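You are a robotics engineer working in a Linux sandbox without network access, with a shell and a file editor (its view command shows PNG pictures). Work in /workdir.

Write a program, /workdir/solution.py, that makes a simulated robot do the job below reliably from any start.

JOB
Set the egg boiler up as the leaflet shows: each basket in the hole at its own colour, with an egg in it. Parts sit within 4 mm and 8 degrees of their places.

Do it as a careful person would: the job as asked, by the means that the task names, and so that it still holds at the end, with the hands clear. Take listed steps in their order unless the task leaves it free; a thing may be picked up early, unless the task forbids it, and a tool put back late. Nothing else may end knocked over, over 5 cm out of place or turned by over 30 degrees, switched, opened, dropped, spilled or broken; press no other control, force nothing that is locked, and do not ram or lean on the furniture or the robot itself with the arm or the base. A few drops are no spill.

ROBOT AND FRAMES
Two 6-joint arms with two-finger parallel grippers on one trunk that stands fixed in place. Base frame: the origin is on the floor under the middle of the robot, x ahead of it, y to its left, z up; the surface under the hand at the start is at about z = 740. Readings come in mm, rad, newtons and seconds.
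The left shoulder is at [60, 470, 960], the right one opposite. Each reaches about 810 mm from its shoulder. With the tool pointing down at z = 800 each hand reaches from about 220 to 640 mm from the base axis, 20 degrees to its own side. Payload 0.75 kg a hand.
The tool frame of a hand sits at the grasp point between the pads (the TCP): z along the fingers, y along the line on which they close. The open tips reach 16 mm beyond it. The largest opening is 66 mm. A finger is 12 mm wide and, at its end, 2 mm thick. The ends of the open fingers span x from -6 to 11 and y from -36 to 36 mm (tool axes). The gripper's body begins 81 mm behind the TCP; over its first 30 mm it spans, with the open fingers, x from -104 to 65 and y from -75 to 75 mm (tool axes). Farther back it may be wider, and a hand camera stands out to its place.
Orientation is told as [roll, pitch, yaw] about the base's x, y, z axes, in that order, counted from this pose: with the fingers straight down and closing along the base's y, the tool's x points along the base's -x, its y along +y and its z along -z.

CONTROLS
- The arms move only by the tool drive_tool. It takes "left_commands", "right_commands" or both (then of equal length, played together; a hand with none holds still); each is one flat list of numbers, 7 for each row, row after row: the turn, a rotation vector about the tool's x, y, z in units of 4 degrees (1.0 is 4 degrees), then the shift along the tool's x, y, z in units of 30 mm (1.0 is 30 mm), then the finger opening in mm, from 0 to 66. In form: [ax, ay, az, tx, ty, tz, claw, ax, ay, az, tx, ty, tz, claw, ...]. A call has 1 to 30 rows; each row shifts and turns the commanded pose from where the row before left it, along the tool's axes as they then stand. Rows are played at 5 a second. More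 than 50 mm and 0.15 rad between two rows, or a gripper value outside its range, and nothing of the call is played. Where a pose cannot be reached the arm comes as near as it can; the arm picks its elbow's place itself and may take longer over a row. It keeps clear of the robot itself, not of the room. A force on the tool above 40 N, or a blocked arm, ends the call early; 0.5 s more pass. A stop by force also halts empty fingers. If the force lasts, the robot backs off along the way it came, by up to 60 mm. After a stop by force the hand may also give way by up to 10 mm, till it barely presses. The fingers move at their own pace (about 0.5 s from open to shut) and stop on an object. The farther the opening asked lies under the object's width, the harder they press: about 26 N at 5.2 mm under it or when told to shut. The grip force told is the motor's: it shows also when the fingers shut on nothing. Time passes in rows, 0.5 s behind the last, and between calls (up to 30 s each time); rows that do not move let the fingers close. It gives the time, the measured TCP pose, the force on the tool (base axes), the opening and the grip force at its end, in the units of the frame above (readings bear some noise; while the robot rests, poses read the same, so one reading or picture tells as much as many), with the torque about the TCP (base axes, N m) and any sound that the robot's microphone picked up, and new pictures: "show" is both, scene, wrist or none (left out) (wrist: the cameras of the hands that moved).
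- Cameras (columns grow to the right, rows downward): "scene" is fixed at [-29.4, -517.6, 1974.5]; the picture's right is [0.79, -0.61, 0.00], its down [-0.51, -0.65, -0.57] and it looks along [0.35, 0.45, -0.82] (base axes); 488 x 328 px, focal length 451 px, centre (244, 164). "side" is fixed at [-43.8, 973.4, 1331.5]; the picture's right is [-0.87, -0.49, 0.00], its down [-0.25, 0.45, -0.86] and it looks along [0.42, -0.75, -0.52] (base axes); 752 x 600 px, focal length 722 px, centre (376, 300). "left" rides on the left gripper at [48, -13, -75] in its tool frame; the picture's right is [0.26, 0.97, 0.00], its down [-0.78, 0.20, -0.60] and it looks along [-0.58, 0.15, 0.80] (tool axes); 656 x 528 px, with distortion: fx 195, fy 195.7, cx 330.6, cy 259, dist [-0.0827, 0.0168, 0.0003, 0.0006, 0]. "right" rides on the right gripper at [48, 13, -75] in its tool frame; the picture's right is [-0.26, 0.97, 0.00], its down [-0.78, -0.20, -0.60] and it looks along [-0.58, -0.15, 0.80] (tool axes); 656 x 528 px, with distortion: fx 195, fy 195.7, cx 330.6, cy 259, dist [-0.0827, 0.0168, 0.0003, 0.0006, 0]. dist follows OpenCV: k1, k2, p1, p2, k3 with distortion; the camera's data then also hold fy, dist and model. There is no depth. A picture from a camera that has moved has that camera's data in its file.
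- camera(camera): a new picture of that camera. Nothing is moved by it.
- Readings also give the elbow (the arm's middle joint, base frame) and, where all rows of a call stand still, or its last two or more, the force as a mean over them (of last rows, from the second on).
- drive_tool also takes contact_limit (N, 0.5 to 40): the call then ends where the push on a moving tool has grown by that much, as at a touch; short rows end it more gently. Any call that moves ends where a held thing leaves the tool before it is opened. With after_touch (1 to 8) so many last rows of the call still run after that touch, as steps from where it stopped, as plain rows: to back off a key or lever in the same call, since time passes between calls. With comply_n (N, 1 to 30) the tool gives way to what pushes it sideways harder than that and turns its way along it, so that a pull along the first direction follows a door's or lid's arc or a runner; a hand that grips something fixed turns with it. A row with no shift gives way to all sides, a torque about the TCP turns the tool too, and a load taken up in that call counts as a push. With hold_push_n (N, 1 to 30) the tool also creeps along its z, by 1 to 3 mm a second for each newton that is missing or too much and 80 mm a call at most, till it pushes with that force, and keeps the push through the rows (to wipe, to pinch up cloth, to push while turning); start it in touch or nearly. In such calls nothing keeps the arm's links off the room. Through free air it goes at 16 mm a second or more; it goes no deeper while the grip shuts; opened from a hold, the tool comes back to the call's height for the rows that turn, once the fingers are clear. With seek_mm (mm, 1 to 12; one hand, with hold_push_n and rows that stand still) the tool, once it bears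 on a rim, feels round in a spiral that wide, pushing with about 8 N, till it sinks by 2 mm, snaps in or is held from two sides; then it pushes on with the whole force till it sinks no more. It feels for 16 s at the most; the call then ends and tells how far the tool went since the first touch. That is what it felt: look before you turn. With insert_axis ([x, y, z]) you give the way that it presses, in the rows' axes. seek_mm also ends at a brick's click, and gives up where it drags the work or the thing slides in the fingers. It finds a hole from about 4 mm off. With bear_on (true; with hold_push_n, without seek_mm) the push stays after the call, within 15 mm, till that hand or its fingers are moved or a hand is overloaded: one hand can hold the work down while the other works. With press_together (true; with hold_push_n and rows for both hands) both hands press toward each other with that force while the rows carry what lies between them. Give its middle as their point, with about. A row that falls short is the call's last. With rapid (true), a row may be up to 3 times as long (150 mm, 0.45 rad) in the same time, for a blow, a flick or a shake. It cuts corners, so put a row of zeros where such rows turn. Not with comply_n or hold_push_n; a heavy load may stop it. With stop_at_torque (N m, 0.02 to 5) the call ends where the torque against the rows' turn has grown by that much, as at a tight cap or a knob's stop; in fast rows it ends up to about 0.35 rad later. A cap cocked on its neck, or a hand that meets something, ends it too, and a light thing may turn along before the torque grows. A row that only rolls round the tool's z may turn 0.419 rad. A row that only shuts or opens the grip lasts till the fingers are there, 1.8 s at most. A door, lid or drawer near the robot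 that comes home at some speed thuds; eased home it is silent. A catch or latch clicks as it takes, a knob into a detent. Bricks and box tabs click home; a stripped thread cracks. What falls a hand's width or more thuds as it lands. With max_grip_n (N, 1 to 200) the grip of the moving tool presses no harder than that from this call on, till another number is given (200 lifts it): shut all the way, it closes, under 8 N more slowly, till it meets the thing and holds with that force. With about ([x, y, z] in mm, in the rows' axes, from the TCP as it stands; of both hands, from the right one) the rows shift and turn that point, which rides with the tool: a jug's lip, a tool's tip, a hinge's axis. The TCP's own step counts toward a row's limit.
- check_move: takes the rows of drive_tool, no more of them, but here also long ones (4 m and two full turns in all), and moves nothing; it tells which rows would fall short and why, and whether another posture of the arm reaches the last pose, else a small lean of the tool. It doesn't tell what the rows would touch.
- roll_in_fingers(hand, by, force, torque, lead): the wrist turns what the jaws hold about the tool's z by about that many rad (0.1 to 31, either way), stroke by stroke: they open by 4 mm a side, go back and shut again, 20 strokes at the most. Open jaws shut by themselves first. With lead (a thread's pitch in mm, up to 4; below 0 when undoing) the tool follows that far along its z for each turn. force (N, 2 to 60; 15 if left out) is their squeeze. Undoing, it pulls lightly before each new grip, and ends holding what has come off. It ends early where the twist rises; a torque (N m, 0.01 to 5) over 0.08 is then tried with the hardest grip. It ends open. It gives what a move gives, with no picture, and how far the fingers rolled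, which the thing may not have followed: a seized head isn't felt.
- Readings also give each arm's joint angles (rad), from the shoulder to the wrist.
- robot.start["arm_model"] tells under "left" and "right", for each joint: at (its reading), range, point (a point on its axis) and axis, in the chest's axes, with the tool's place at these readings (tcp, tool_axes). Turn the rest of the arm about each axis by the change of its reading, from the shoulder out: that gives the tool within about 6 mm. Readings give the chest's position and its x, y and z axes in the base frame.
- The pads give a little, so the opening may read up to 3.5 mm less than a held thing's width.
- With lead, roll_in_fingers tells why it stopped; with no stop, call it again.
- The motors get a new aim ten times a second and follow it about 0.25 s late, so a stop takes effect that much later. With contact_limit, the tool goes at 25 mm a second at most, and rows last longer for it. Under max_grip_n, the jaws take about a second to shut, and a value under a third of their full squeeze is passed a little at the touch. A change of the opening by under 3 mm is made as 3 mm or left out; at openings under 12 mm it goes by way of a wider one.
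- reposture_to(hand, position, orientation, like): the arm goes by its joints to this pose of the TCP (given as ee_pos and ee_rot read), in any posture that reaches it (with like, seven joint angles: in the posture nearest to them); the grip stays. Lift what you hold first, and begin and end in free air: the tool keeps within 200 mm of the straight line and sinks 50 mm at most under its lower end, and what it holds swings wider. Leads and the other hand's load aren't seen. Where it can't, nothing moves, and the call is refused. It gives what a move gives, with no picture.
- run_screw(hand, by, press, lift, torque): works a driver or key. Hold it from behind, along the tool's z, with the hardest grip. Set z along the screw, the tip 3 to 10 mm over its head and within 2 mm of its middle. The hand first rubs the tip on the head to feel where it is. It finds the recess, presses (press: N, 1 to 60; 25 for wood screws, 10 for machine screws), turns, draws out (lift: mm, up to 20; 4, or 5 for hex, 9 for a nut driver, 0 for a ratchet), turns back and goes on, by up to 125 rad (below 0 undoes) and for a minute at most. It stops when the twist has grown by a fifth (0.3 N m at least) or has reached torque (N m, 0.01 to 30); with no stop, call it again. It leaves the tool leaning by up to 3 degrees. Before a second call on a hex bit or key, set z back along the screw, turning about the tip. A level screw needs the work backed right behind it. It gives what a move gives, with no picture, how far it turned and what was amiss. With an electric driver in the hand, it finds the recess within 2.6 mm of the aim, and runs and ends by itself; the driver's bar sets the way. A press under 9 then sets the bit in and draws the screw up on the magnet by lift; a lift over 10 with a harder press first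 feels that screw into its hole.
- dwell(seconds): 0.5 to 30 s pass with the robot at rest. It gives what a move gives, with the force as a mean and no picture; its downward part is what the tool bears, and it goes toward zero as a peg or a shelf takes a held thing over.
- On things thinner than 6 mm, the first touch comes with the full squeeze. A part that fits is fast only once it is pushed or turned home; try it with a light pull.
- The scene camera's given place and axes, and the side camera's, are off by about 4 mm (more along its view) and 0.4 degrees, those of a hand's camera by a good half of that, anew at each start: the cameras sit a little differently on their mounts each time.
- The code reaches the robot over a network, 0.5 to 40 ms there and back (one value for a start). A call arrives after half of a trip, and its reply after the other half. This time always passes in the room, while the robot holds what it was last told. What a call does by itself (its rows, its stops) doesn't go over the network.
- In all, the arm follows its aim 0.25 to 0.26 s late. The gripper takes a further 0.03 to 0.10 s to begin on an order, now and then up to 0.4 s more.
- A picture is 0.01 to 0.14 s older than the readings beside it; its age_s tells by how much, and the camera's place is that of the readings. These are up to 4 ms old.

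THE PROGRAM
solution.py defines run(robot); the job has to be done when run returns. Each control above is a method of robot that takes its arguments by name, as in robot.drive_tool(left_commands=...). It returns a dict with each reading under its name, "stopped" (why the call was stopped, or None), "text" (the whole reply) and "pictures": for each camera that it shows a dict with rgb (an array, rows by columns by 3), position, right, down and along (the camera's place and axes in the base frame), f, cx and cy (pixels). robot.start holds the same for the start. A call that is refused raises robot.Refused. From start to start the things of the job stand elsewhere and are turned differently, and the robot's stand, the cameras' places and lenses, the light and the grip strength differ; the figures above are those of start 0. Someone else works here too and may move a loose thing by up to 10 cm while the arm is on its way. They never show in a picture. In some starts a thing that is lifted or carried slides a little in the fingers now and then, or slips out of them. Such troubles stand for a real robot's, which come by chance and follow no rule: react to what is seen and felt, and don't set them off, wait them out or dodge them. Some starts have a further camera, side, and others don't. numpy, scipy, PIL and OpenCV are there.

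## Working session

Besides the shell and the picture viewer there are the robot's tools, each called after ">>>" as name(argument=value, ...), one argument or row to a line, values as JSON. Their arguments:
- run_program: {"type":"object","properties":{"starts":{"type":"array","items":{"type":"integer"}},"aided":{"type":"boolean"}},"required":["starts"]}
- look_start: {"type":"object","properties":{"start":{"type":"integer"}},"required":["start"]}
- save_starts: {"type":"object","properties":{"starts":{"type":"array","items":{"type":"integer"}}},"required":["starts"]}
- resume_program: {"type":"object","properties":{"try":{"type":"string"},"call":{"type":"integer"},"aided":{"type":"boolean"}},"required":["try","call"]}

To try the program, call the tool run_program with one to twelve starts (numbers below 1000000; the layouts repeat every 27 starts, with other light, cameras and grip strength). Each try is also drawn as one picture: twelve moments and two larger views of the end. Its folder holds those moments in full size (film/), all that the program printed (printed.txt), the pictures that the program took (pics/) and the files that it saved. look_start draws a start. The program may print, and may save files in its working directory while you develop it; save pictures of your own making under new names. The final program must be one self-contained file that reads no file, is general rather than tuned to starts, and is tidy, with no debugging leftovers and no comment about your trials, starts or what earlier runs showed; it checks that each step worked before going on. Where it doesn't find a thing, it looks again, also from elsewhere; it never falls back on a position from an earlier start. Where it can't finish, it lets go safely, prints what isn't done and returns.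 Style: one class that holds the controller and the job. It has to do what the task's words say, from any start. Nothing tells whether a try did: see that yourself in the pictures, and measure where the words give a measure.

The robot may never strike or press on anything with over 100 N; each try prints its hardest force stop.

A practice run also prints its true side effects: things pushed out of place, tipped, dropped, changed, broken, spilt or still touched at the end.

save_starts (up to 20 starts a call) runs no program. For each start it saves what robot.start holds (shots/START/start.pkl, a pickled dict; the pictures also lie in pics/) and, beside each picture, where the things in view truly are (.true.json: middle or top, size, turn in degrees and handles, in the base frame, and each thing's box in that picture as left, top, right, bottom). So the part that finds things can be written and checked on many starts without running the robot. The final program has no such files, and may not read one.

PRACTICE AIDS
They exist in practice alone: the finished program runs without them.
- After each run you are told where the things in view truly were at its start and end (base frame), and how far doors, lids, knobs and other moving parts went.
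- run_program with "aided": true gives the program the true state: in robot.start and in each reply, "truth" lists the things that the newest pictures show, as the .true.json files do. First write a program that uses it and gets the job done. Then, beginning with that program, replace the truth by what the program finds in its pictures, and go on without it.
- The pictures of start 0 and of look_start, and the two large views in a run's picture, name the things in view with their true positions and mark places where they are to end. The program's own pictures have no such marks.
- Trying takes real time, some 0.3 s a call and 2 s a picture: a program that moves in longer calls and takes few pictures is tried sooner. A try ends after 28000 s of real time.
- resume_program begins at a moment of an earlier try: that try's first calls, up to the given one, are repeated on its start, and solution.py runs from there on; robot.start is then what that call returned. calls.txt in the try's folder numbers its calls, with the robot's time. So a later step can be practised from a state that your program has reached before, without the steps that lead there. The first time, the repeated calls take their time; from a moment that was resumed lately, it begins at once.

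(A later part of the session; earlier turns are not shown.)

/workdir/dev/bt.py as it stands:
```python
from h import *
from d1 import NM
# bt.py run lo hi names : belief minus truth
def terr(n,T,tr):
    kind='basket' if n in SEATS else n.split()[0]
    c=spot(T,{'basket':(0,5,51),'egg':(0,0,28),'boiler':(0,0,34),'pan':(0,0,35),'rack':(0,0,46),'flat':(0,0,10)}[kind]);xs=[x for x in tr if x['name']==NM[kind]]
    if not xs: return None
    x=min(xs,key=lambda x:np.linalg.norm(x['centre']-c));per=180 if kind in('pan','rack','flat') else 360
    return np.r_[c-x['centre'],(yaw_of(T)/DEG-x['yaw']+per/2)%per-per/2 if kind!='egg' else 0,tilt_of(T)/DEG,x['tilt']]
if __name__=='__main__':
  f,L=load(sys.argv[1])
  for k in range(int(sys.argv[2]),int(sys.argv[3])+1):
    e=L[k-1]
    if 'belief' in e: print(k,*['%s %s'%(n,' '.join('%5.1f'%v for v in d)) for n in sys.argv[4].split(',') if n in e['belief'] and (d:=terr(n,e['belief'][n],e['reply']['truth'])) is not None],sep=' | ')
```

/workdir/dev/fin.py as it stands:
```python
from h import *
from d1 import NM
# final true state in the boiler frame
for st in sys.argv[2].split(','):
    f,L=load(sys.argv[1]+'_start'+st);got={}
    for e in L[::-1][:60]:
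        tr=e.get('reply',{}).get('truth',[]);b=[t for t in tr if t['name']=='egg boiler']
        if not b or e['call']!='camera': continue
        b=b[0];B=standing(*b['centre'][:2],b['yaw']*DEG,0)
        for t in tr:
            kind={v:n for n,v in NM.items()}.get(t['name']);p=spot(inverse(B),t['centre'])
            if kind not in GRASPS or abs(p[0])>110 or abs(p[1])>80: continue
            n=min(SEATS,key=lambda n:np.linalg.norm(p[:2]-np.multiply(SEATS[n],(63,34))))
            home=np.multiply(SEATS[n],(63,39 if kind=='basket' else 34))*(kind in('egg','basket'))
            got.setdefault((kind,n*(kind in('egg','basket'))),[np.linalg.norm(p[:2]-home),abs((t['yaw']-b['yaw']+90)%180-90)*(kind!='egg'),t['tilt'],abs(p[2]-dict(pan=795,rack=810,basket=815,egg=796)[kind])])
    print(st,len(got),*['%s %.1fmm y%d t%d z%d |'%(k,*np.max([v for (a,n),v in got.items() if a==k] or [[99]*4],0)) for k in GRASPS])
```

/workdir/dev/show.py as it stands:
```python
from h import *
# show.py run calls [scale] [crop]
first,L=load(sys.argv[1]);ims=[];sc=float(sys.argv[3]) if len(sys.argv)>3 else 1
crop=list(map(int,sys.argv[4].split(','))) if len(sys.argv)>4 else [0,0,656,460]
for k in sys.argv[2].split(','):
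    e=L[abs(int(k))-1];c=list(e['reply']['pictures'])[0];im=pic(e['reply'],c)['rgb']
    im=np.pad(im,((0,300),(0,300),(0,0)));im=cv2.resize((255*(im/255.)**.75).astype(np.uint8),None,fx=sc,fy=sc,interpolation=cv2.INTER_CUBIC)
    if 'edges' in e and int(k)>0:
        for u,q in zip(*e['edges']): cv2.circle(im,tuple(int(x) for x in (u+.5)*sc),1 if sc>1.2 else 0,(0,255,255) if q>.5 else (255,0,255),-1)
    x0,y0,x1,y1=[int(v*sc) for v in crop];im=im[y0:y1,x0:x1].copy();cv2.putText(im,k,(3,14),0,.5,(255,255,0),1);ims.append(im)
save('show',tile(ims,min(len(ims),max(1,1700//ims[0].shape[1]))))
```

>>> run_program(
  starts=[58,85,63,90,98,84,75,97,92,76],
  aided=true,
)

```text
start 58: the program ran to its end; ended at 1398 s after 1059 calls; force stops 1, the hardest at 40 N; side effects: none; picture: runs/012_start58/film.png
truly, at the start (base frame, mm): egg boiler middle [524.0, 39.0, 774.0], turned 4.0 degrees; water pan middle [689.0, 402.0, 775.0], turned 132.0 degrees; basket rack middle [383.0, 307.0, 786.0], turned 67.0 degrees; egg basket middle [318.0, -91.0, 791.0], turned -96.0 degrees; egg basket middle [426.0, -274.0, 791.0], turned 171.0 degrees; egg basket middle [319.0, 126.0, 791.0], turned -85.0 degrees; egg basket middle [312.0, -285.0, 791.0], turned -23.0 degrees; egg basket middle [329.0, 43.0, 791.0], turned -137.0 degrees; egg basket middle [413.0, -145.0, 791.0], turned 17.0 degrees; brown egg middle [517.0, -174.0, 772.0], turned -90.0 degrees; brown egg middle [517.0, -240.0, 772.0], turned -90.0 degrees; brown egg middle [582.0, -401.0, 768.0], turned -140.0 degrees; brown egg middle [652.0, -149.0, 768.0], turned -107.0 degrees; brown egg middle [712.0, -250.0, 768.0], turned 5.0 degrees; brown egg middle [659.0, -358.0,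 768.0], turned -111.0 degrees; egg flat middle [550.0, -240.0, 749.0], turned -90.0 degrees
truly, at the end (base frame, mm): egg boiler middle [524.0, 40.0, 774.0], turned 4.0 degrees; water pan middle [522.0, 41.0, 795.0], turned 4.0 degrees; basket rack middle [524.0, 39.0, 810.0], turned -176.0 degrees; egg basket middle [458.0, 74.0, 815.0], turned 4.0 degrees; egg basket middle [521.0, 77.0, 815.0], turned 0.0 degrees; egg basket middle [585.0, 82.0, 815.0], turned 3.0 degrees; egg basket middle [464.0, -3.0, 815.0], turned -176.0 degrees; egg basket middle [527.0, 0.0, 815.0], turned -174.0 degrees; egg basket middle [589.0, 6.0, 815.0], turned -178.0 degrees; brown egg middle [458.0, 70.0, 796.0], turned -159.0 degrees; brown egg middle [585.0, 77.0, 796.0], turned -90.0 degrees; brown egg middle [522.0, 73.0, 796.0], turned 121.0 degrees; brown egg middle [464.0, 1.0, 796.0], turned -36.0 degrees; brown egg middle [588.0, 11.0, 796.0], turned -32.0 degrees; brown egg middle [526.0, 5.0, 796.0], turned -104.0 degrees

start 85: the program ran to its end; ended at 1202 s after 897 calls; force stops 0; side effects: none; picture: runs/012_start85/film.png
truly, at the start (base frame, mm): egg boiler middle [524.0, 40.0, 774.0], turned 4.0 degrees; water pan middle [688.0, 402.0, 775.0], turned 132.0 degrees; basket rack middle [382.0, 307.0, 786.0], turned 67.0 degrees; egg basket middle [318.0, -91.0, 791.0], turned -96.0 degrees; egg basket middle [426.0, -274.0, 791.0], turned 171.0 degrees; egg basket middle [319.0, 126.0, 791.0], turned -85.0 degrees; egg basket middle [312.0, -285.0, 791.0], turned -23.0 degrees; egg basket middle [329.0, 43.0, 791.0], turned -137.0 degrees; egg basket middle [413.0, -144.0, 791.0], turned 17.0 degrees; brown egg middle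 [517.0, -174.0, 772.0], turned -90.0 degrees; brown egg middle [517.0, -240.0, 772.0], turned -90.0 degrees; brown egg middle [582.0, -400.0, 768.0], turned -140.0 degrees; brown egg middle [652.0, -149.0, 768.0], turned -107.0 degrees; brown egg middle [712.0, -250.0, 768.0], turned 5.0 degrees; brown egg middle [659.0, -357.0, 768.0], turned -111.0 degrees; egg flat middle [550.0, -240.0, 749.0], turned -90.0 degrees
truly, at the end (base frame, mm): egg boiler middle [524.0, 40.0, 774.0], turned 4.0 degrees; water pan middle [524.0, 41.0, 795.0], turned 4.0 degrees; basket rack middle [525.0, 40.0, 810.0], turned -177.0 degrees; egg basket middle [461.0, 76.0, 815.0], turned 5.0 degrees; egg basket middle [523.0, 78.0, 815.0], turned 4.0 degrees; egg basket middle [586.0, 82.0, 815.0], turned 3.0 degrees; egg basket middle [464.0, -1.0, 815.0], turned -173.0 degrees; egg basket middle [528.0, 1.0, 815.0], turned -177.0 degrees; egg basket middle [591.0, 5.0, 815.0], turned -177.0 degrees; brown egg middle [461.0, 71.0, 796.0], turned 150.0 degrees; brown egg middle [587.0, 77.0, 796.0], turned -123.0 degrees; brown egg middle [523.0, 73.0, 796.0], turned 173.0 degrees; brown egg middle [463.0, 4.0, 796.0], turned -51.0 degrees; brown egg middle [591.0, 10.0, 796.0], turned 168.0 degrees; brown egg middle [529.0, 5.0, 796.0], turned -95.0 degrees

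start 63: the program ran to its end; ended at 126 s after 64 calls; force stops 0; side effects: eb pan is still touched; picture: runs/012_start63/film.png
truly, at the start (base frame, mm): egg boiler middle [533.0, 59.0, 774.0], turned -76.0 degrees; water pan middle [635.0, 421.0, 775.0], turned 103.0 degrees; basket rack middle [391.0, 449.0, 786.0], turned -116.0 degrees; egg basket middle [330.0, -54.0, 791.0], turned -92.0 degrees; egg basket middle [335.0, -242.0, 791.0], turned 169.0 degrees; egg basket middle [311.0, 156.0, 791.0], turned -74.0 degrees; egg basket middle [369.0, -335.0, 791.0], turned -103.0 degrees; egg basket middle [344.0, 79.0, 791.0], turned -180.0 degrees; egg basket middle [416.0, -155.0, 791.0], turned -156.0 degrees; brown egg middle [516.0, -176.0, 772.0], turned -92.0 degrees; brown egg middle [513.0, -242.0, 772.0], turned -92.0 degrees; brown egg middle [552.0, -413.0, 768.0], turned -118.0 degrees; brown egg middle [690.0, -197.0, 768.0], turned 159.0 degrees; brown egg middle [579.0, -245.0, 772.0], turned -92.0 degrees; brown egg middle [700.0, -280.0, 768.0], turned 169.0 degrees; egg flat middle [546.0, -244.0, 749.0], turned -92.0 degrees
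truly, at the end (base frame, mm): egg boiler middle [533.0, 59.0, 774.0], turned -76.0 degrees; water pan middle [536.0, 56.0, 855.0], turned 104.0 degrees; basket rack middle [391.0, 449.0, 786.0], turned -116.0 degrees; egg basket middle [330.0, -54.0, 791.0], turned -92.0 degrees; egg basket middle [335.0, -242.0, 791.0], turned 169.0 degrees; egg basket middle [311.0, 156.0, 791.0], turned -74.0 degrees; egg basket middle [369.0, -335.0, 791.0], turned -103.0 degrees; egg basket middle [344.0, 79.0, 791.0], turned -180.0 degrees; egg basket middle [416.0, -155.0, 791.0], turned -156.0 degrees; brown egg middle [516.0, -176.0, 772.0], turned -92.0 degrees; brown egg middle [513.0, -242.0, 772.0], turned -92.0 degrees; brown egg middle [552.0, -413.0, 768.0], turned -118.0 degrees; brown egg middle [690.0, -197.0, 768.0], turned 159.0 degrees; brown egg middle [579.0, -245.0, 772.0], turned -92.0 degrees; brown egg middle [700.0, -280.0, 768.0], turned 169.0 degrees; leaflet middle [790.0, 69.0, 873.0], turned -88.0 degrees
                    ~~~~~~~~~~~~~~~~^^^^^^^^^^^^^^^^
  File "solution.py", line 1309, in destination
    return min(options, key=lambda option: option[0])
ValueError: min() iterable argument is empty

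start 90: the program ran to its end; ended at 1624 s after 1194 calls; force stops 0; side effects: none; picture: runs/012_start90/film.png
truly, at the start (base frame, mm): egg boiler middle [533.0, 59.0, 774.0], turned -76.0 degrees; water pan middle [635.0, 421.0, 775.0], turned 103.0 degrees; basket rack middle [390.0, 449.0, 786.0], turned -116.0 degrees; egg basket middle [330.0, -54.0, 791.0], turned -92.0 degrees; egg basket middle [335.0, -242.0, 791.0], turned 169.0 degrees; egg basket middle [311.0, 156.0, 791.0], turned -74.0 degrees; egg basket middle [369.0, -335.0, 791.0], turned -103.0 degrees; egg basket middle [344.0, 79.0, 791.0], turned -180.0 degrees; egg basket middle [416.0, -155.0, 791.0], turned -155.0 degrees; brown egg middle [516.0, -176.0, 772.0], turned -92.0 degrees; brown egg middle [513.0, -242.0, 772.0], turned -92.0 degrees; brown egg middle [552.0, -412.0, 768.0], turned -117.0 degrees; brown egg middle [690.0, -197.0, 768.0], turned 159.0 degrees; brown egg middle [579.0, -245.0, 772.0], turned -92.0 degrees; brown egg middle [700.0, -280.0, 768.0], turned 169.0 degrees; egg flat middle [546.0, -243.0, 749.0], turned -92.0 degrees
truly, at the end (base frame, mm): egg boiler middle [534.0, 59.0, 774.0], turned -76.0 degrees; water pan middle [534.0, 59.0, 795.0], turned 105.0 degrees; basket rack middle [533.0, 59.0, 810.0], turned -76.0 degrees; egg basket middle [554.0, 130.0, 815.0], turned -74.0 degrees; egg basket middle [570.0, 68.0, 815.0], turned -76.0 degrees; egg basket middle [585.0, 8.0, 815.0], turned -72.0 degrees; egg basket middle [481.0, 110.0, 815.0], turned 104.0 degrees; egg basket middle [495.0, 50.0, 815.0], turned 103.0 degrees; egg basket middle [510.0, -11.0, 815.0], turned 103.0 degrees; brown egg middle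 [550.0, 128.0, 796.0], turned -44.0 degrees; brown egg middle [580.0, 7.0, 796.0], turned -67.0 degrees; brown egg middle [500.0, 51.0, 796.0], turned 170.0 degrees; brown egg middle [515.0, -10.0, 796.0], turned 146.0 degrees; brown egg middle [486.0, 111.0, 796.0], turned 63.0 degrees; brown egg middle [566.0, 66.0, 796.0], turned 46.0 degrees

start 98: the program ran to its end; ended at 910 s after 790 calls; force stops 0; side effects: none; picture: runs/012_start98/film.png
truly, at the start (base frame, mm): egg boiler middle [535.0, 342.0, 774.0], turned -84.0 degrees; water pan middle [588.0, 618.0, 775.0], turned -102.0 degrees; basket rack middle [381.0, 682.0, 786.0], turned -102.0 degrees; egg basket middle [358.0, 267.0, 791.0], turned -90.0 degrees; egg basket middle [400.0, 67.0, 791.0], turned 87.0 degrees; egg basket middle [367.0, 483.0, 791.0], turned -113.0 degrees; egg basket middle [408.0, -173.0, 791.0], turned -119.0 degrees; egg basket middle [322.0, 387.0, 791.0], turned -17.0 degrees; egg basket middle [330.0, 172.0, 791.0], turned 30.0 degrees; brown egg middle [512.0, 132.0, 772.0], turned -93.0 degrees; brown egg middle [509.0, 67.0, 772.0], turned -93.0 degrees; brown egg middle [396.0, -36.0, 768.0], turned 113.0 degrees; brown egg middle [682.0, 157.0, 768.0], turned 171.0 degrees; brown egg middle [701.0, 85.0, 768.0], turned 86.0 degrees; brown egg middle [642.0, -115.0, 768.0], turned 56.0 degrees; egg flat middle [542.0, 65.0, 749.0], turned -93.0 degrees
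truly, at the end (base frame, mm): egg boiler middle [535.0, 342.0, 774.0], turned -84.0 degrees; water pan middle [536.0, 341.0, 795.0], turned -84.0 degrees; basket rack middle [536.0, 342.0, 810.0], turned -84.0 degrees; egg basket middle [569.0, 408.0, 815.0], turned -84.0 degrees; egg basket middle [574.0, 347.0, 815.0], turned -83.0 degrees; egg basket middle [581.0, 283.0, 815.0], turned -83.0 degrees; egg basket middle [490.0, 400.0, 815.0], turned 96.0 degrees; egg basket middle [498.0, 338.0, 815.0], turned 96.0 degrees; egg basket middle [504.0, 276.0, 815.0], turned 95.0 degrees; brown egg middle [564.0, 407.0, 796.0], turned -45.0 degrees; brown egg middle [577.0, 283.0, 796.0], turned -81.0 degrees; brown egg middle [496.0, 400.0, 796.0], turned -70.0 degrees; brown egg middle [509.0, 276.0, 796.0], turned 153.0 degrees; brown egg middle [571.0, 345.0, 796.0], turned 125.0 degrees; brown egg middle [502.0, 338.0, 796.0], turned 78.0 degrees; paddle wheel middle [381.0, -655.0, 760.0], turned -90.0 degrees

start 84: the program ran to its end; ended at 1132 s after 853 calls; force stops 0; side effects: none; picture: runs/012_start84/film.png
truly, at the start (base frame, mm): egg boiler middle [532.0, 233.0, 774.0], turned -100.0 degrees; water pan middle [675.0, 534.0, 775.0], turned -174.0 degrees; basket rack middle [416.0, 531.0, 786.0], turned -68.0 degrees; egg basket middle [333.0, 95.0, 791.0], turned 82.0 degrees; egg basket middle [366.0, -134.0, 791.0], turned -103.0 degrees; egg basket middle [350.0, 285.0, 791.0], turned 15.0 degrees; egg basket middle [333.0, -221.0, 791.0], turned -41.0 degrees; egg basket middle [327.0, 182.0, 791.0], turned -75.0 degrees; egg basket middle [399.0, -23.0, 791.0], turned -152.0 degrees; brown egg middle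 [515.0, 7.0, 772.0], turned -86.0 degrees; brown egg middle [477.0, -77.0, 768.0], turned 90.0 degrees; brown egg middle [468.0, -234.0, 768.0], turned 165.0 degrees; brown egg middle [605.0, 68.0, 763.0], turned -149.0 degrees; brown egg middle [630.0, -62.0, 768.0], turned 83.0 degrees; brown egg middle [566.0, -205.0, 768.0], turned -174.0 degrees; egg flat middle [553.0, -56.0, 749.0], turned -86.0 degrees
truly, at the end (base frame, mm): egg boiler middle [532.0, 233.0, 774.0], turned -100.0 degrees; water pan middle [531.0, 232.0, 795.0], turned 80.0 degrees; basket rack middle [531.0, 233.0, 810.0], turned 79.0 degrees; egg basket middle [580.0, 289.0, 815.0], turned -99.0 degrees; egg basket middle [568.0, 226.0, 815.0], turned -101.0 degrees; egg basket middle [556.0, 163.0, 815.0], turned -103.0 degrees; egg basket middle [504.0, 302.0, 815.0], turned 80.0 degrees; egg basket middle [493.0, 239.0, 815.0], turned 80.0 degrees; egg basket middle [482.0, 179.0, 815.0], turned 78.0 degrees; brown egg middle [575.0, 291.0, 796.0], turned -18.0 degrees; brown egg middle [553.0, 165.0, 796.0], turned -101.0 degrees; brown egg middle [487.0, 179.0, 796.0], turned -143.0 degrees; brown egg middle [510.0, 301.0, 796.0], turned -130.0 degrees; brown egg middle [499.0, 238.0, 796.0], turned -39.0 degrees; brown egg middle [564.0, 227.0, 796.0], turned -19.0 degrees

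start 75: the program ran to its end; ended at 1811 s after 1313 calls; force stops 0; side effects: none; picture: runs/012_start75/film.png
truly, at the start (base frame, mm): egg boiler middle [475.0, 67.0, 774.0], turned -93.0 degrees; water pan middle [561.0, 480.0, 775.0], turned 121.0 degrees; basket rack middle [325.0, 391.0, 786.0], turned -93.0 degrees; egg basket middle [277.0, 1.0, 791.0], turned 4.0 degrees; egg basket middle [358.0, -248.0, 791.0], turned -64.0 degrees; egg basket middle [302.0, 164.0, 791.0], turned 93.0 degrees; egg basket middle [406.0, -386.0, 791.0], turned 93.0 degrees; egg basket middle [293.0, 83.0, 791.0], turned -104.0 degrees; egg basket middle [328.0, -139.0, 791.0], turned -58.0 degrees; brown egg middle [454.0, -127.0, 772.0], turned -90.0 degrees; brown egg middle [454.0, -193.0, 772.0], turned -90.0 degrees; brown egg middle [454.0, -259.0, 772.0], turned -90.0 degrees; brown egg middle [520.0, -128.0, 772.0], turned -90.0 degrees; brown egg middle [602.0, -216.0, 768.0], turned 157.0 degrees; brown egg middle [558.0, -401.0, 768.0], turned -171.0 degrees; egg flat middle [487.0, -193.0, 749.0], turned -90.0 degrees
truly, at the end (base frame, mm): egg boiler middle [475.0, 67.0, 774.0], turned -93.0 degrees; water pan middle [476.0, 65.0, 795.0], turned 87.0 degrees; basket rack middle [477.0, 67.0, 810.0], turned 87.0 degrees; egg basket middle [518.0, 127.0, 815.0], turned -91.0 degrees; egg basket middle [516.0, 65.0, 815.0], turned -92.0 degrees; egg basket middle [511.0, 2.0, 815.0], turned -94.0 degrees; egg basket middle [441.0, 131.0, 815.0], turned 87.0 degrees; egg basket middle [438.0, 68.0, 815.0], turned 86.0 degrees; egg basket middle [435.0, 6.0, 815.0], turned 86.0 degrees; brown egg middle [514.0, 128.0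, 796.0], turned -61.0 degrees; brown egg middle [446.0, 131.0, 796.0], turned 61.0 degrees; brown egg middle [439.0, 5.0, 796.0], turned 26.0 degrees; brown egg middle [507.0, 2.0, 796.0], turned -88.0 degrees; brown egg middle [511.0, 65.0, 796.0], turned -93.0 degrees; brown egg middle [443.0, 68.0, 796.0], turned 176.0 degrees

start 97: the program ran to its end; ended at 1152 s after 924 calls; force stops 0; side effects: none; picture: runs/012_start97/film.png
truly, at the start (base frame, mm): egg boiler middle [512.0, 271.0, 774.0], turned -2.0 degrees; water pan middle [596.0, 541.0, 775.0], turned -87.0 degrees; basket rack middle [394.0, 544.0, 786.0], turned -122.0 degrees; egg basket middle [324.0, 165.0, 791.0], turned -106.0 degrees; egg basket middle [320.0, 63.0, 791.0], turned -4.0 degrees; egg basket middle [329.0, 361.0, 791.0], turned 21.0 degrees; egg basket middle [418.0, -207.0, 791.0], turned 107.0 degrees; egg basket middle [319.0, 249.0, 791.0], turned -88.0 degrees; egg basket middle [409.0, 106.0, 791.0], turned 173.0 degrees; brown egg middle [488.0, 117.0, 761.0], turned -177.0 degrees; brown egg middle [510.0, -33.0, 772.0], turned -88.0 degrees; brown egg middle [512.0, -99.0, 772.0], turned -88.0 degrees; brown egg middle [652.0, 115.0, 768.0], turned 18.0 degrees; brown egg middle [576.0, -31.0, 772.0], turned -88.0 degrees; brown egg middle [680.0, -90.0, 768.0], turned 61.0 degrees; egg flat middle [543.0, -32.0, 749.0], turned -88.0 degrees
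truly, at the end (base frame, mm): egg boiler middle [512.0, 271.0, 774.0], turned -2.0 degrees; water pan middle [511.0, 271.0, 795.0], turned 179.0 degrees; basket rack middle [511.0, 271.0, 810.0], turned 179.0 degrees; egg basket middle [449.0, 312.0, 815.0], turned -1.0 degrees; egg basket middle [511.0, 310.0, 815.0], turned -1.0 degrees; egg basket middle [575.0, 308.0, 815.0], turned -1.0 degrees; egg basket middle [446.0, 234.0, 815.0], turned 178.0 degrees; egg basket middle [510.0, 232.0, 815.0], turned 178.0 degrees; egg basket middle [574.0, 232.0, 815.0], turned 179.0 degrees; brown egg middle [450.0, 307.0, 796.0], turned -89.0 degrees; brown egg middle [573.0, 302.0, 796.0], turned 27.0 degrees; brown egg middle [511.0, 305.0, 796.0], turned 14.0 degrees; brown egg middle [446.0, 238.0, 796.0], turned -106.0 degrees; brown egg middle [574.0, 237.0, 796.0], turned 19.0 degrees; brown egg middle [511.0, 237.0, 796.0], turned 27.0 degrees

start 92: the program ran to its end; ended at 1191 s after 950 calls; force stops 0; side effects: none; picture: runs/012_start92/film.png
truly, at the start (base frame, mm): egg boiler middle [488.0, 200.0, 774.0], turned -95.0 degrees; water pan middle [571.0, 546.0, 775.0], turned -178.0 degrees; basket rack middle [330.0, 515.0, 786.0], turned -80.0 degrees; egg basket middle [305.0, 106.0, 791.0], turned -87.0 degrees; egg basket middle [358.0, -110.0, 791.0], turned 104.0 degrees; egg basket middle [279.0, 282.0, 791.0], turned -106.0 degrees; egg basket middle [348.0, -261.0, 791.0], turned 61.0 degrees; egg basket middle [326.0, 196.0, 791.0], turned -117.0 degrees; egg basket middle [374.0, 17.0, 791.0], turned 167.0 degrees; brown egg middle [467.0, -24.0, 772.0], turned -90.0 degrees; brown egg middle [467.0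, -90.0, 772.0], turned -90.0 degrees; brown egg middle [456.0, -232.0, 768.0], turned -115.0 degrees; brown egg middle [576.0, 27.0, 768.0], turned 13.0 degrees; brown egg middle [697.0, -82.0, 768.0], turned 95.0 degrees; brown egg middle [612.0, -179.0, 761.0], turned -89.0 degrees; egg flat middle [500.0, -90.0, 749.0], turned -90.0 degrees
truly, at the end (base frame, mm): egg boiler middle [488.0, 200.0, 774.0], turned -95.0 degrees; water pan middle [487.0, 199.0, 795.0], turned 85.0 degrees; basket rack middle [486.0, 198.0, 810.0], turned 84.0 degrees; egg basket middle [532.0, 258.0, 815.0], turned -93.0 degrees; egg basket middle [524.0, 195.0, 815.0], turned -95.0 degrees; egg basket middle [517.0, 131.0, 815.0], turned -99.0 degrees; egg basket middle [454.0, 264.0, 815.0], turned 84.0 degrees; egg basket middle [448.0, 202.0, 815.0], turned 85.0 degrees; egg basket middle [442.0, 140.0, 815.0], turned 84.0 degrees; brown egg middle [528.0, 259.0, 796.0], turned -23.0 degrees; brown egg middle [460.0, 264.0, 796.0], turned -24.0 degrees; brown egg middle [448.0, 140.0, 796.0], turned 113.0 degrees; brown egg middle [512.0, 132.0, 796.0], turned 128.0 degrees; brown egg middle [519.0, 196.0, 796.0], turned -80.0 degrees; brown egg middle [454.0, 202.0, 796.0], turned 32.0 degrees

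start 76: the program ran to its end; ended at 1053 s after 696 calls; force stops 0; side effects: none; picture: runs/012_start76/film.png
truly, at the start (base frame, mm): egg boiler middle [505.0, 294.0, 774.0], turned -79.0 degrees; water pan middle [641.0, 605.0, 775.0], turned 51.0 degrees; basket rack middle [425.0, 601.0, 786.0], turned 92.0 degrees; egg basket middle [305.0, 51.0, 791.0], turned 177.0 degrees; egg basket middle [315.0, -51.0, 791.0], turned -78.0 degrees; egg basket middle [334.0, 339.0, 791.0], turned -12.0 degrees; egg basket middle [343.0, -143.0, 791.0], turned -86.0 degrees; egg basket middle [343.0, 166.0, 791.0], turned -88.0 degrees; egg basket middle [405.0, 58.0, 791.0], turned 129.0 degrees; brown egg middle [503.0, 87.0, 772.0], turned -86.0 degrees; brown egg middle [482.0, -121.0, 768.0], turned -114.0 degrees; brown egg middle [551.0, -228.0, 768.0], turned 9.0 degrees; brown egg middle [646.0, 78.0, 762.0], turned -109.0 degrees; brown egg middle [573.0, 26.0, 772.0], turned -86.0 degrees; brown egg middle [658.0, -59.0, 761.0], turned 45.0 degrees; egg flat middle [540.0, 24.0, 749.0], turned -86.0 degrees
truly, at the end (base frame, mm): egg boiler middle [505.0, 294.0, 774.0], turned -79.0 degrees; water pan middle [505.0, 293.0, 795.0], turned 101.0 degrees; basket rack middle [505.0, 294.0, 810.0], turned 101.0 degrees; egg basket middle [530.0, 364.0, 815.0], turned -80.0 degrees; egg basket middle [543.0, 302.0, 815.0], turned -79.0 degrees; egg basket middle [554.0, 240.0, 815.0], turned -79.0 degrees; egg basket middle [454.0, 349.0, 815.0], turned 100.0 degrees; egg basket middle [466.0, 288.0, 815.0], turned 100.0 degrees; egg basket middle [480.0, 225.0, 815.0], turned 101.0 degrees; brown egg middle [524.0, 363.0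, 796.0], turned -38.0 degrees; brown egg middle [458.0, 349.0, 796.0], turned 79.0 degrees; brown egg middle [485.0, 226.0, 796.0], turned 17.0 degrees; brown egg middle [646.0, 78.0, 762.0], turned -109.0 degrees; brown egg middle [549.0, 239.0, 796.0], turned -42.0 degrees; brown egg middle [658.0, -59.0, 761.0], turned 45.0 degrees
Not done: egg 4 is not in its place in yellow.
Not done: egg 6 is not in its place in white.
```

```bash
cd /workdir/dev && export OMP_NUM_THREADS=1 OPENBLAS_NUM_THREADS=1 && python3 fin.py 012 58,85,90,98,84,75,97,92 && python3 sum.py 012 63 && python3 sum.py 012 58,85,90,98,84,75,97,92,76 q | cut -c1-330
```

```text
58 14 pan 2.2mm y0 t0 z0 | rack 1.0mm y0 t0 z0 | basket 1.9mm y4 t0 z0 | egg 1.4mm y0 t4 z0 |
85 14 pan 1.0mm y0 t0 z0 | rack 1.0mm y1 t0 z0 | basket 3.0mm y3 t0 z0 | egg 2.8mm y0 t1 z0 |
90 14 pan 0.0mm y1 t0 z0 | rack 1.0mm y0 t0 z0 | basket 2.6mm y4 t0 z0 | egg 2.4mm y0 t0 z0 |
98 14 pan 1.4mm y0 t0 z0 | rack 1.0mm y0 t0 z0 | basket 1.9mm y1 t0 z0 | egg 2.3mm y0 t5 z0 |
84 14 pan 1.4mm y0 t0 z0 | rack 1.0mm y1 t0 z0 | basket 3.7mm y3 t0 z0 | egg 2.3mm y0 t2 z0 |
75 14 pan 2.2mm y0 t0 z0 | rack 2.0mm y0 t0 z0 | basket 2.2mm y2 t0 z0 | egg 2.1mm y0 t6 z0 |
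97 14 pan 1.0mm y1 t0 z0 | rack 1.0mm y1 t0 z0 | basket 2.4mm y1 t0 z0 | egg 3.2mm y0 t2 z0 |
92 14 pan 1.4mm y0 t0 z0 | rack 2.8mm y1 t0 z0 | basket 5.2mm y4 t0 z0 | egg 4.9mm y0 t2 z0 |
== 63 calls 64 t 126 
 19 pan>boi L3 c1 P slid@40(2,10,1) SETB@42(the place has changed) 
 46 pan>boi L3 c1 P b@60(-0,-0,7|8) SETB@60(it does not go in) 
 64 pan>boi L3 c1 P SETB@64(there is nowhere to put it) 
 64 pan>boi L3 c1 P SETB@64(there is nowhere to put it) 
 64 pan>boi L3 c1 P SETB@64(there is nowhere to put it) 
 64 pan>boi L3 c1 P SETB@64(there is nowhere to put it) 
 64 pan>boi L3 c1 P SETB@64(there is nowhere to put it) 
 64 pan>boi L3 c1 P SETB@64(there is nowhere to put it) 
 64 pan>boi L3 c1 P SETB@64(there is nowhere to put it) CRAS@64(Traceback (most recent call last):  File)
== 58 calls 1058 t 1392 
 19 pan>boi L3 c1 b@30(-2,0,-3|-4) P STOP@38(clock: 93.3left_ee_pos: [629.1, 351.4, 8) SETB@38(stopped in row 9 (left hand): the force ) 
 38 pan>boi L3 c3 P slid@42(3,-0,9) slid@46(10,1,-1) b@59(2,-2,-1|8) ok(0.8,0) 
 347 purple>rac R12 c6 T slid@368(-0,0,10) 
 378 purple>rac R12 c3 P SETB@395(there is nowhere to put it) 
 596 e1>gre L43 c13 P b@631(0,-3,2|8) ok(1.4,0) SEEK@638(green False 32.39 0.29) 
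 706 e4>blu L43 c4 P slid@730(-1,0,4) ok(0.9,0) 
 751 e2>pur R43 c13 STOP@767(clock: 984.5left_ee_pos: [335.6, 470.9, ) SETB@767(stopped in row 4 (right hand): the held ) SEEK@771(e2 True 41.50 0.70) SOUN@775(heard thud) 
 813 e2>pur R43 c12 T slid@832(-0,0,8) 
== 85 calls 896 t 1197 
 19 pan>boi L3 c1 b@30(0,1,-3|-3) P slid@40(1,3,9) ok(0.9,1) 
 445 e4>red L43 c5 slid@458(2,-0,-5) P ok(2.5,0) 
 487 e1>gre R43 c15 slid@505(1,1,15) T 
== 90 calls 1193 t 1620 
 19 pan>boi L3 c1 P b@47(-0,-4,22|11) SETB@47(it does not go in) 
 383 white>rac L12 c0 P slid@403(2,0,4) b@418(2,-2,3|8) ok(1.9,4) 
 619 e1>blu L43 c5 P slid@651(-5,-0,0) SETB@655(blue does not show as expected) SEEK@659(blue False 44.61 0.24) slid@660(6,-1,-0) 
== 98 calls 789 t 906 
 19 pan>boi L3 c1 slid@38(-1,-5,3) P b@53(0,-0,-1|10) ok(1.2,0) 
 184 green>rac L12 c0 P b@206(3,-1,55|11) SETB@206(it does not go in) 
 210 green>rac L12 c1 P slid@223(-3,1,5) b@223(-0,2,-4|0) ok(1.7,1) 
 509 e5>pur L43 c7 slid@521(-7,-0,-2) T 
== 84 calls 852 t 1128 
 19 pan>boi L3 c1 P slid@52(3,6,8) b@52(6,-1,-7|7) ok(1.2,0) 
 138 yellow>rac L12 c2 b@151(-1,2,-5|-5) P slid@176(-1,0,6) b@176(1,-4,-3|1) ok(0.6,1) 
 183 green>rac L12 c1 P slid@202(-2,1,6) ok(1.2,2) 
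 586 e5>pur L43 c3 SETB@589(e5 does not show as expected) SEEK@589(e5 False 29.52 0.02) insp@612(e5) 
== 75 calls 1312 t 1806 
 387 e1>red R43 c6 slid@400(6,-3,-1) T 
 489 e6>gre R43 c7 SETB@502(the grip missed) SEEK@506(e6 False 34.26 0.83) insp@512(e6) 
 512 e6>gre R43 c7 slid@524(5,-5,0) slid@529(-4,-0,3) T 
 668 e3>pur R43 c8 SETB@681(the grip missed) SEEK@685(e3 False 45.97 0.81) insp@692(e3) 
 884 e5>whi L43 c2 P slid@915(-1,0,5) ok(0.3,0) insp@937(e3) insp@944(e4) 
 944 e3>pur R43 c15 b@959(-0,3,9|9) SETB@959(the fingers met something) SEEK@963(e3 False 15.31 0.68) insp@969(e3) 
 969 e3>pur L43 c17 b@978(10,0,57|16) SETB@978(the fingers met something) SEEK@982(e3 False 24.70 0.65) insp@989(e3) 
 989 e3>pur L43 c16 b@1005(3,2,1|1) slid@1007(-4,0,-0) T SEEK@1030(blue False 0.00 0.00) 
 1077 e4>yel L43 c4 slid@1095(-5,-1,-4) P b@1117(4,3,-1|2) ok(2.3,0) 
 1160 e4>yel L43 c6 SETB@1176(the grip missed) SEEK@1180(e4 False 27.94 0.67) insp@1187(e4) 
 1238 e4>yel L43 c6 b@1253(-0,1,-3|-3) slid@1255(3,-2,8) slid@1260(-5,3,-2) P ok(2.4,0) 
== 97 calls 923 t 1148 
 823 e4>whi R43 c6 SETB@826(e4 does not show as expected) SEEK@826(e4 False 46.28 0.61) insp@832(e4) 
== 92 calls 949 t 1186 
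 822 e4>whi R43 c5 slid@836(-8,2,-0) slid@841(-4,4,1) T SETB@859(e4 does not show as expected) SEEK@859(e4 False 30.21 0.38) insp@866(e4) 
== 76 calls 695 t 1048 
 19 pan>boi L3 c1 slid@37(2,-1,7) P b@51(2,4,-0|0) ok(2.7,0) 
 374 e4>gre L43 cinf SETB@374(there is no way to move it) 
 374 e5>gre L43 c8 b@384(-0,1,-4|-5) slid@386(-6,-0,4) T 
 557 e6>pur L43 cinf SETB@557(there is no way to move it) 
 664 e4>yel L43 cinf SETB@664(there is no way to move it) insp@672(e6) 
 672 e6>yel L43 cinf SETB@672(there is no way to move it) insp@679(e4) 
 679 e4>yel L43 cinf SETB@679(there is no way to move it) insp@687(e6) 
 687 e6>yel L43 cinf SETB@687(there is no way to move it)
```

```bash
cd /workdir/dev && export OMP_NUM_THREADS=1 OPENBLAS_NUM_THREADS=1 && cat n.sh hist.py; ./n.sh 012_start63 19 64 150 | grep -v "^.*look" | head -40; python3 hist.py 012_start63 30 64 | cut -c1-150 | tail -22
```

```text
#!/bin/sh
# n.sh RUN lo hi [width]
awk -v lo=$2 -v hi=$3 '{k=substr($1,2)+0; if(k>=lo&&k<=hi)print}' /workdir/runs/$1/notes.txt | sed 's/  */ /g; s/\[ /[/g' | cut -c1-${4:-130}
from h import *
# history of true changes
first,L=load(sys.argv[1]);lo,hi=(int(sys.argv[2]),int(sys.argv[3])) if len(sys.argv)>2 else (0,9999);seen=set()
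for k,r in enumerate([first]+[e.get('reply',{}) for e in L]):
    out=[]
    for t in r.get('truth',[]):
        key=(t['name'],*t['centre'],t['yaw'],t['tilt'])
        if key not in seen and t['name'] in ('egg boiler','water pan','basket rack','egg basket','brown egg','egg flat') and (t['foot_top_z'][0]<775 or len(sys.argv)>4): out.append('%s(%d,%d) z%.1f y%d t%d'%(t['name'].split()[1],*t['centre'][:2],t['foot_top_z'][0],t['yaw'],t['tilt']))
        seen.add(key)
    if out and lo<=k<=hi: print(k,*out)
[19 43] guess egg 1 [695.6 -195.3 740.3] -5.77 0.01 71.74 0.81
[19 43] guess egg 1 [556.4 -412.9 740.8] -5.57 0.01 74.80 0.81
[19 43] guess egg 1 [705.6 -279. 740.1] -6.17 0.01 74.12 0.80
[19 43] guess egg 1 [583.2 -243.3 745.5] 2.27 0.04 79.10 0.82
[19 43] guess egg 1 [517.4 -240.8 745.2] -1.85 0.05 80.87 0.80
[19 43] guess egg 1 [498.8 -255.3 773.9] 40.89 95.15 85.18 0.66
[19 43] found egg 1 [583.2 -243.3 745.5] 2.27 0.04 79.10 0.82
[19 43] guess egg 2 [695.6 -195.3 740.3] -5.77 0.01 71.74 0.81
[19 43] guess egg 2 [556.4 -412.9 740.8] -5.57 0.01 74.80 0.81
[19 43] guess egg 2 [705.6 -279. 740.1] -6.17 0.01 74.12 0.80
[19 43] guess egg 2 [517.4 -240.8 745.2] -1.85 0.05 80.87 0.80
[19 43] guess egg 2 [498.8 -255.3 773.9] 40.89 95.15 85.18 0.66
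[19 43] guess egg 2 [520. -174.4 745.2] -1.94 0.03 64.20 0.77
[19 43] found egg 2 [517.4 -240.8 745.2] -1.85 0.05 80.87 0.80
[19 43] guess egg 3 [695.6 -195.3 740.3] -5.77 0.01 71.74 0.81
[19 43] guess egg 3 [556.4 -412.9 740.8] -5.57 0.01 74.80 0.81
[19 43] guess egg 3 [705.6 -279. 740.1] -6.17 0.01 74.12 0.80
[19 43] guess egg 3 [520.1 -174.5 745.2] -1.52 0.03 58.59 0.83
[19 43] guess egg 3 [673.3 -204.7 775.8] 23.40 109.30 69.87 0.69
[19 43] guess egg 3 [682.4 -273.2 768.8] -15.96 92.55 74.07 0.66
[19 43] found egg 3 [556.4 -412.9 740.8] -5.57 0.01 74.80 0.81
[19 43] guess egg 4 [695.6 -195.3 740.3] -5.77 0.01 71.74 0.81
[19 43] guess egg 4 [705.6 -279. 740.1] -6.17 0.01 74.12 0.80
[19 43] guess egg 4 [520.1 -174.5 745.2] -1.52 0.03 58.59 0.83
[19 43] guess egg 4 [673.3 -204.7 775.8] 23.40 109.30 69.87 0.69
[19 43] guess egg 4 [682.4 -273.2 768.8] -15.96 92.55 74.07 0.66
[19 43] guess egg 4 [723.4 -293.5 766.4] 144.88 83.86 74.91 0.64
[19 43] found egg 4 [695.6 -195.3 740.3] -5.77 0.01 71.74 0.81
[19 43] guess egg 5 [705.6 -279. 740.1] -6.17 0.01 74.12 0.80
[19 43] guess egg 5 [520.1 -174.5 745.2] -1.52 0.03 58.59 0.83
[19 43] guess egg 5 [682.4 -273.2 768.8] -15.96 92.55 74.07 0.66
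[19 43] guess egg 5 [683.7 -289. 772.1] 28.07 98.98 73.21 0.64
[19 43] guess egg 5 [723.4 -293.5 766.4] 144.88 83.86 74.91 0.64
[19 43] guess egg 5 [691.4 -297.2 768.6] 54.32 90.34 73.95 0.63
[19 43] found egg 5 [705.6 -279. 740.1] -6.17 0.01 74.12 0.80
[19 43] guess egg 6 [520.1 -174.5 745.2] -1.52 0.03 58.59 0.83
[19 43] guess egg 6 [496.2 -170.2 774.5] -11.44 99.99 61.24 0.76
[19 43] guess egg 6 [547.3 -186.6 763.6] 154.19 80.48 60.26 0.74
[19 43] guess egg 6 [496.8 -180.4 779.1] 10.91 109.68 60.81 0.78
[19 43] guess egg 6 [540.3 -192.8 764.5] 134.93 79.74 61.99 0.74
34 pan(633,421) z740.0 y103 t1
35 pan(631,421) z740.0 y103 t3
36 pan(627,420) z742.0 y103 t8
37 pan(631,419) z766.0 y103 t8
54 pan(536,57) z769.0 y104 t2
56 pan(536,57) z763.0 y104 t2
57 pan(536,57) z760.0 y104 t2
61 pan(536,58) z760.0 y104 t2
62 pan(534,60) z762.0 y104 t2
```

```bash
cd /workdir/dev && export OMP_NUM_THREADS=1 OPENBLAS_NUM_THREADS=1 && ./n.sh 012_start63 31 64 140 | grep -v "hop" | head -24; ./n.sh 012_start63 53 60 140 | grep hop; python3 show.py 012_start63 40,55,60 1 40,0,600,460; cat ae.py; python3 ae.py 012_start63 "[33,38,40,42,46,50,55,60,64]" pan
```

```text
[31 87] look left pan:75/0.69 rack:80/0.76
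[31 87] bottom [0.5 -0.3 0.1] 0.26 [-0.2 -0.8 -3. ] [1.2, -0.7, 2.0]
[32 88] width 2.70 21.20 [-0.4 0.4 0.1 -0. 0. -0.1]
[33 88] look left pan:72/0.66 rack:89/0.76
[38 94] look left pan:79/0.25 rack:113/0.73
[38 94] place 0.54 boiler [0. 0. 20.] slide 0.00
[40 100] slid pan 0.27 0.61 0.07 0.16 [1.5 10. 0.9 -8.3 4.2 -1.9]
[40 100] look left boil:43/0.79 pan:78/0.62 red:79/0.62 purp:21/0.56 whit:18/0.71
[42 103] slid pan 0.56 0.63 0.15 0.24 [1.3 3.1 3.9 -2.5 -0.1 0.4]
[42 103] look left boil:55/0.82 pan:61/0.63 red:74/0.70 whit:13/0.59
[42 103] SETBACK the place has changed
[46 108] route pan boiler left 0.91 3 [1.3 93.5 2.8 0. ]
[46 108] place 7.94 boiler [0. 0. 20.] slide 0.00
[48 110] look left boil:63/0.82 pan:61/0.63 red:76/0.68 whit:24/0.61
[50 112] look left boil:56/0.81 pan:61/0.60 red:67/0.65 whit:15/0.56
[52 114] look left boil:49/0.81 pan:62/0.62 red:51/0.66 whit:6/0.71
[55 116] look left boil:46/0.82 pan:63/0.61 red:43/0.60 whit:3/0.73
[58 119] look left boil:42/0.82 pan:63/0.63 red:35/0.62
[60 120] look left boil:42/0.82 pan:63/0.61 red:35/0.62
[60 120] bottom [-0.5 -0.1 7. ] 7.59 [0.6 0.9 -3.5] [-4.1, 3.8, 6.5]
[60 120] SETBACK it does not go in
[64 126] route pan boiler left 0.89 3 [0.7 65. 0.8 0.4]
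[64 126] place inf boiler [0. 0. 20.] slide 0.00
[64 126] SETBACK there is nowhere to put it
[53 115] hop l z783 err [0.2 -1.3 2.2] [-0.5 0.2 -0. ] trim [1. -0.5 -1.3]
[54 116] hop l z780 err [0.1 -1.3 -1.1] [-0.5 0.2 -0.1] trim [0.9 0.1 -3.4]
[56 118] hop l z772 err [0.4 -0.4 0.4] [-0.5 0.3 -0.2] trim [0.9 0.7 -2.2]
[57 119] hop l z767 err [0.5 -0.7 1.4] [-0.6 0. -0.4] trim [0.5 0.7 -2.5]
[59 120] hop l z761 err [-0.1 0. 6.2] [-0.1 0.6 -0.4] trim [0.6 0.9 -3.5]
from h import *
from bt import terr
# ae.py RUN calls : arm errors and belief errors at given calls
f,L=load(sys.argv[1]);np.set_printoptions(precision=1)
for k in eval(sys.argv[2]):
    while 'belief' not in L[k-1]: k+=1
    e=L[k-1];c=e['args']['camera'];nx=next((x for x in L[k:] if 'before' in x),e)['before']
    a=nx['arms'].get(c,nx['arms']['left']);tr=e['reply']['truth']
    print(k,c[0],jq(L[k-2]['reply'] if L[k-2]['call']!='camera' else f,c)[[0,2]] if c in HANDS else '',a['error'][:6]/DEG,a['error'][6:9],*['%s(%s)%.1f'%(n.replace('egg ','e')[:3],','.join('%d'%round(x) for x in d[:3]),nx['things'][n]['match']) for n in sys.argv[3].split(',') if n in e['belief'] and nx['things'][n]['shown']>3 and (d:=terr(n,e['belief'][n],tr)) is not None])
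33 l [-0.1  1.4] [ 0.1 -0.4 -0.   0.1  0.3  0.1] [5.7 3.8 1. ] pan(6,4,0)0.7
38 l [-0.1  1.3] [ 0.1 -0.4 -0.   0.1  0.3  0.1] [5.3 3.8 0.8] pan(7,6,4)0.3
40 l [-0.8  0.8] [ 0.1 -0.4 -0.1  0.1  0.5  0.1] [5.4 2.9 0.6] pan(3,5,5)0.6
42 l [-0.9  0.8] [ 0.1 -0.4 -0.1  0.   0.5  0.1] [5.2 2.7 0.4] pan(3,4,5)0.6
48 l [-0.9  0.8] [ 0.1 -0.4 -0.2  0.   0.6  0.1] [5.2 2.5 0.3] pan(2,4,4)0.6
50 l [-0.9  0.9] [ 0.1 -0.4 -0.2  0.   0.6  0.1] [5.2 2.4 0.2] pan(2,4,5)0.6
55 l [-0.9  0.9] [ 0.1 -0.4 -0.2  0.   0.7  0.2] [5.3 2.4 0.1] pan(2,4,4)0.6
60 l [-0.9  1. ] [ 0.1 -0.4 -0.2  0.   0.7  0.1] [ 5.2  2.3 -0. ] pan(2,5,4)0.6Traceback (most recent call last):
  File "/workdir/dev/ae.py", line 6, in <module>
    while 'belief' not in L[k-1]: k+=1
                          ~^^^^^
IndexError: list index out of range
```

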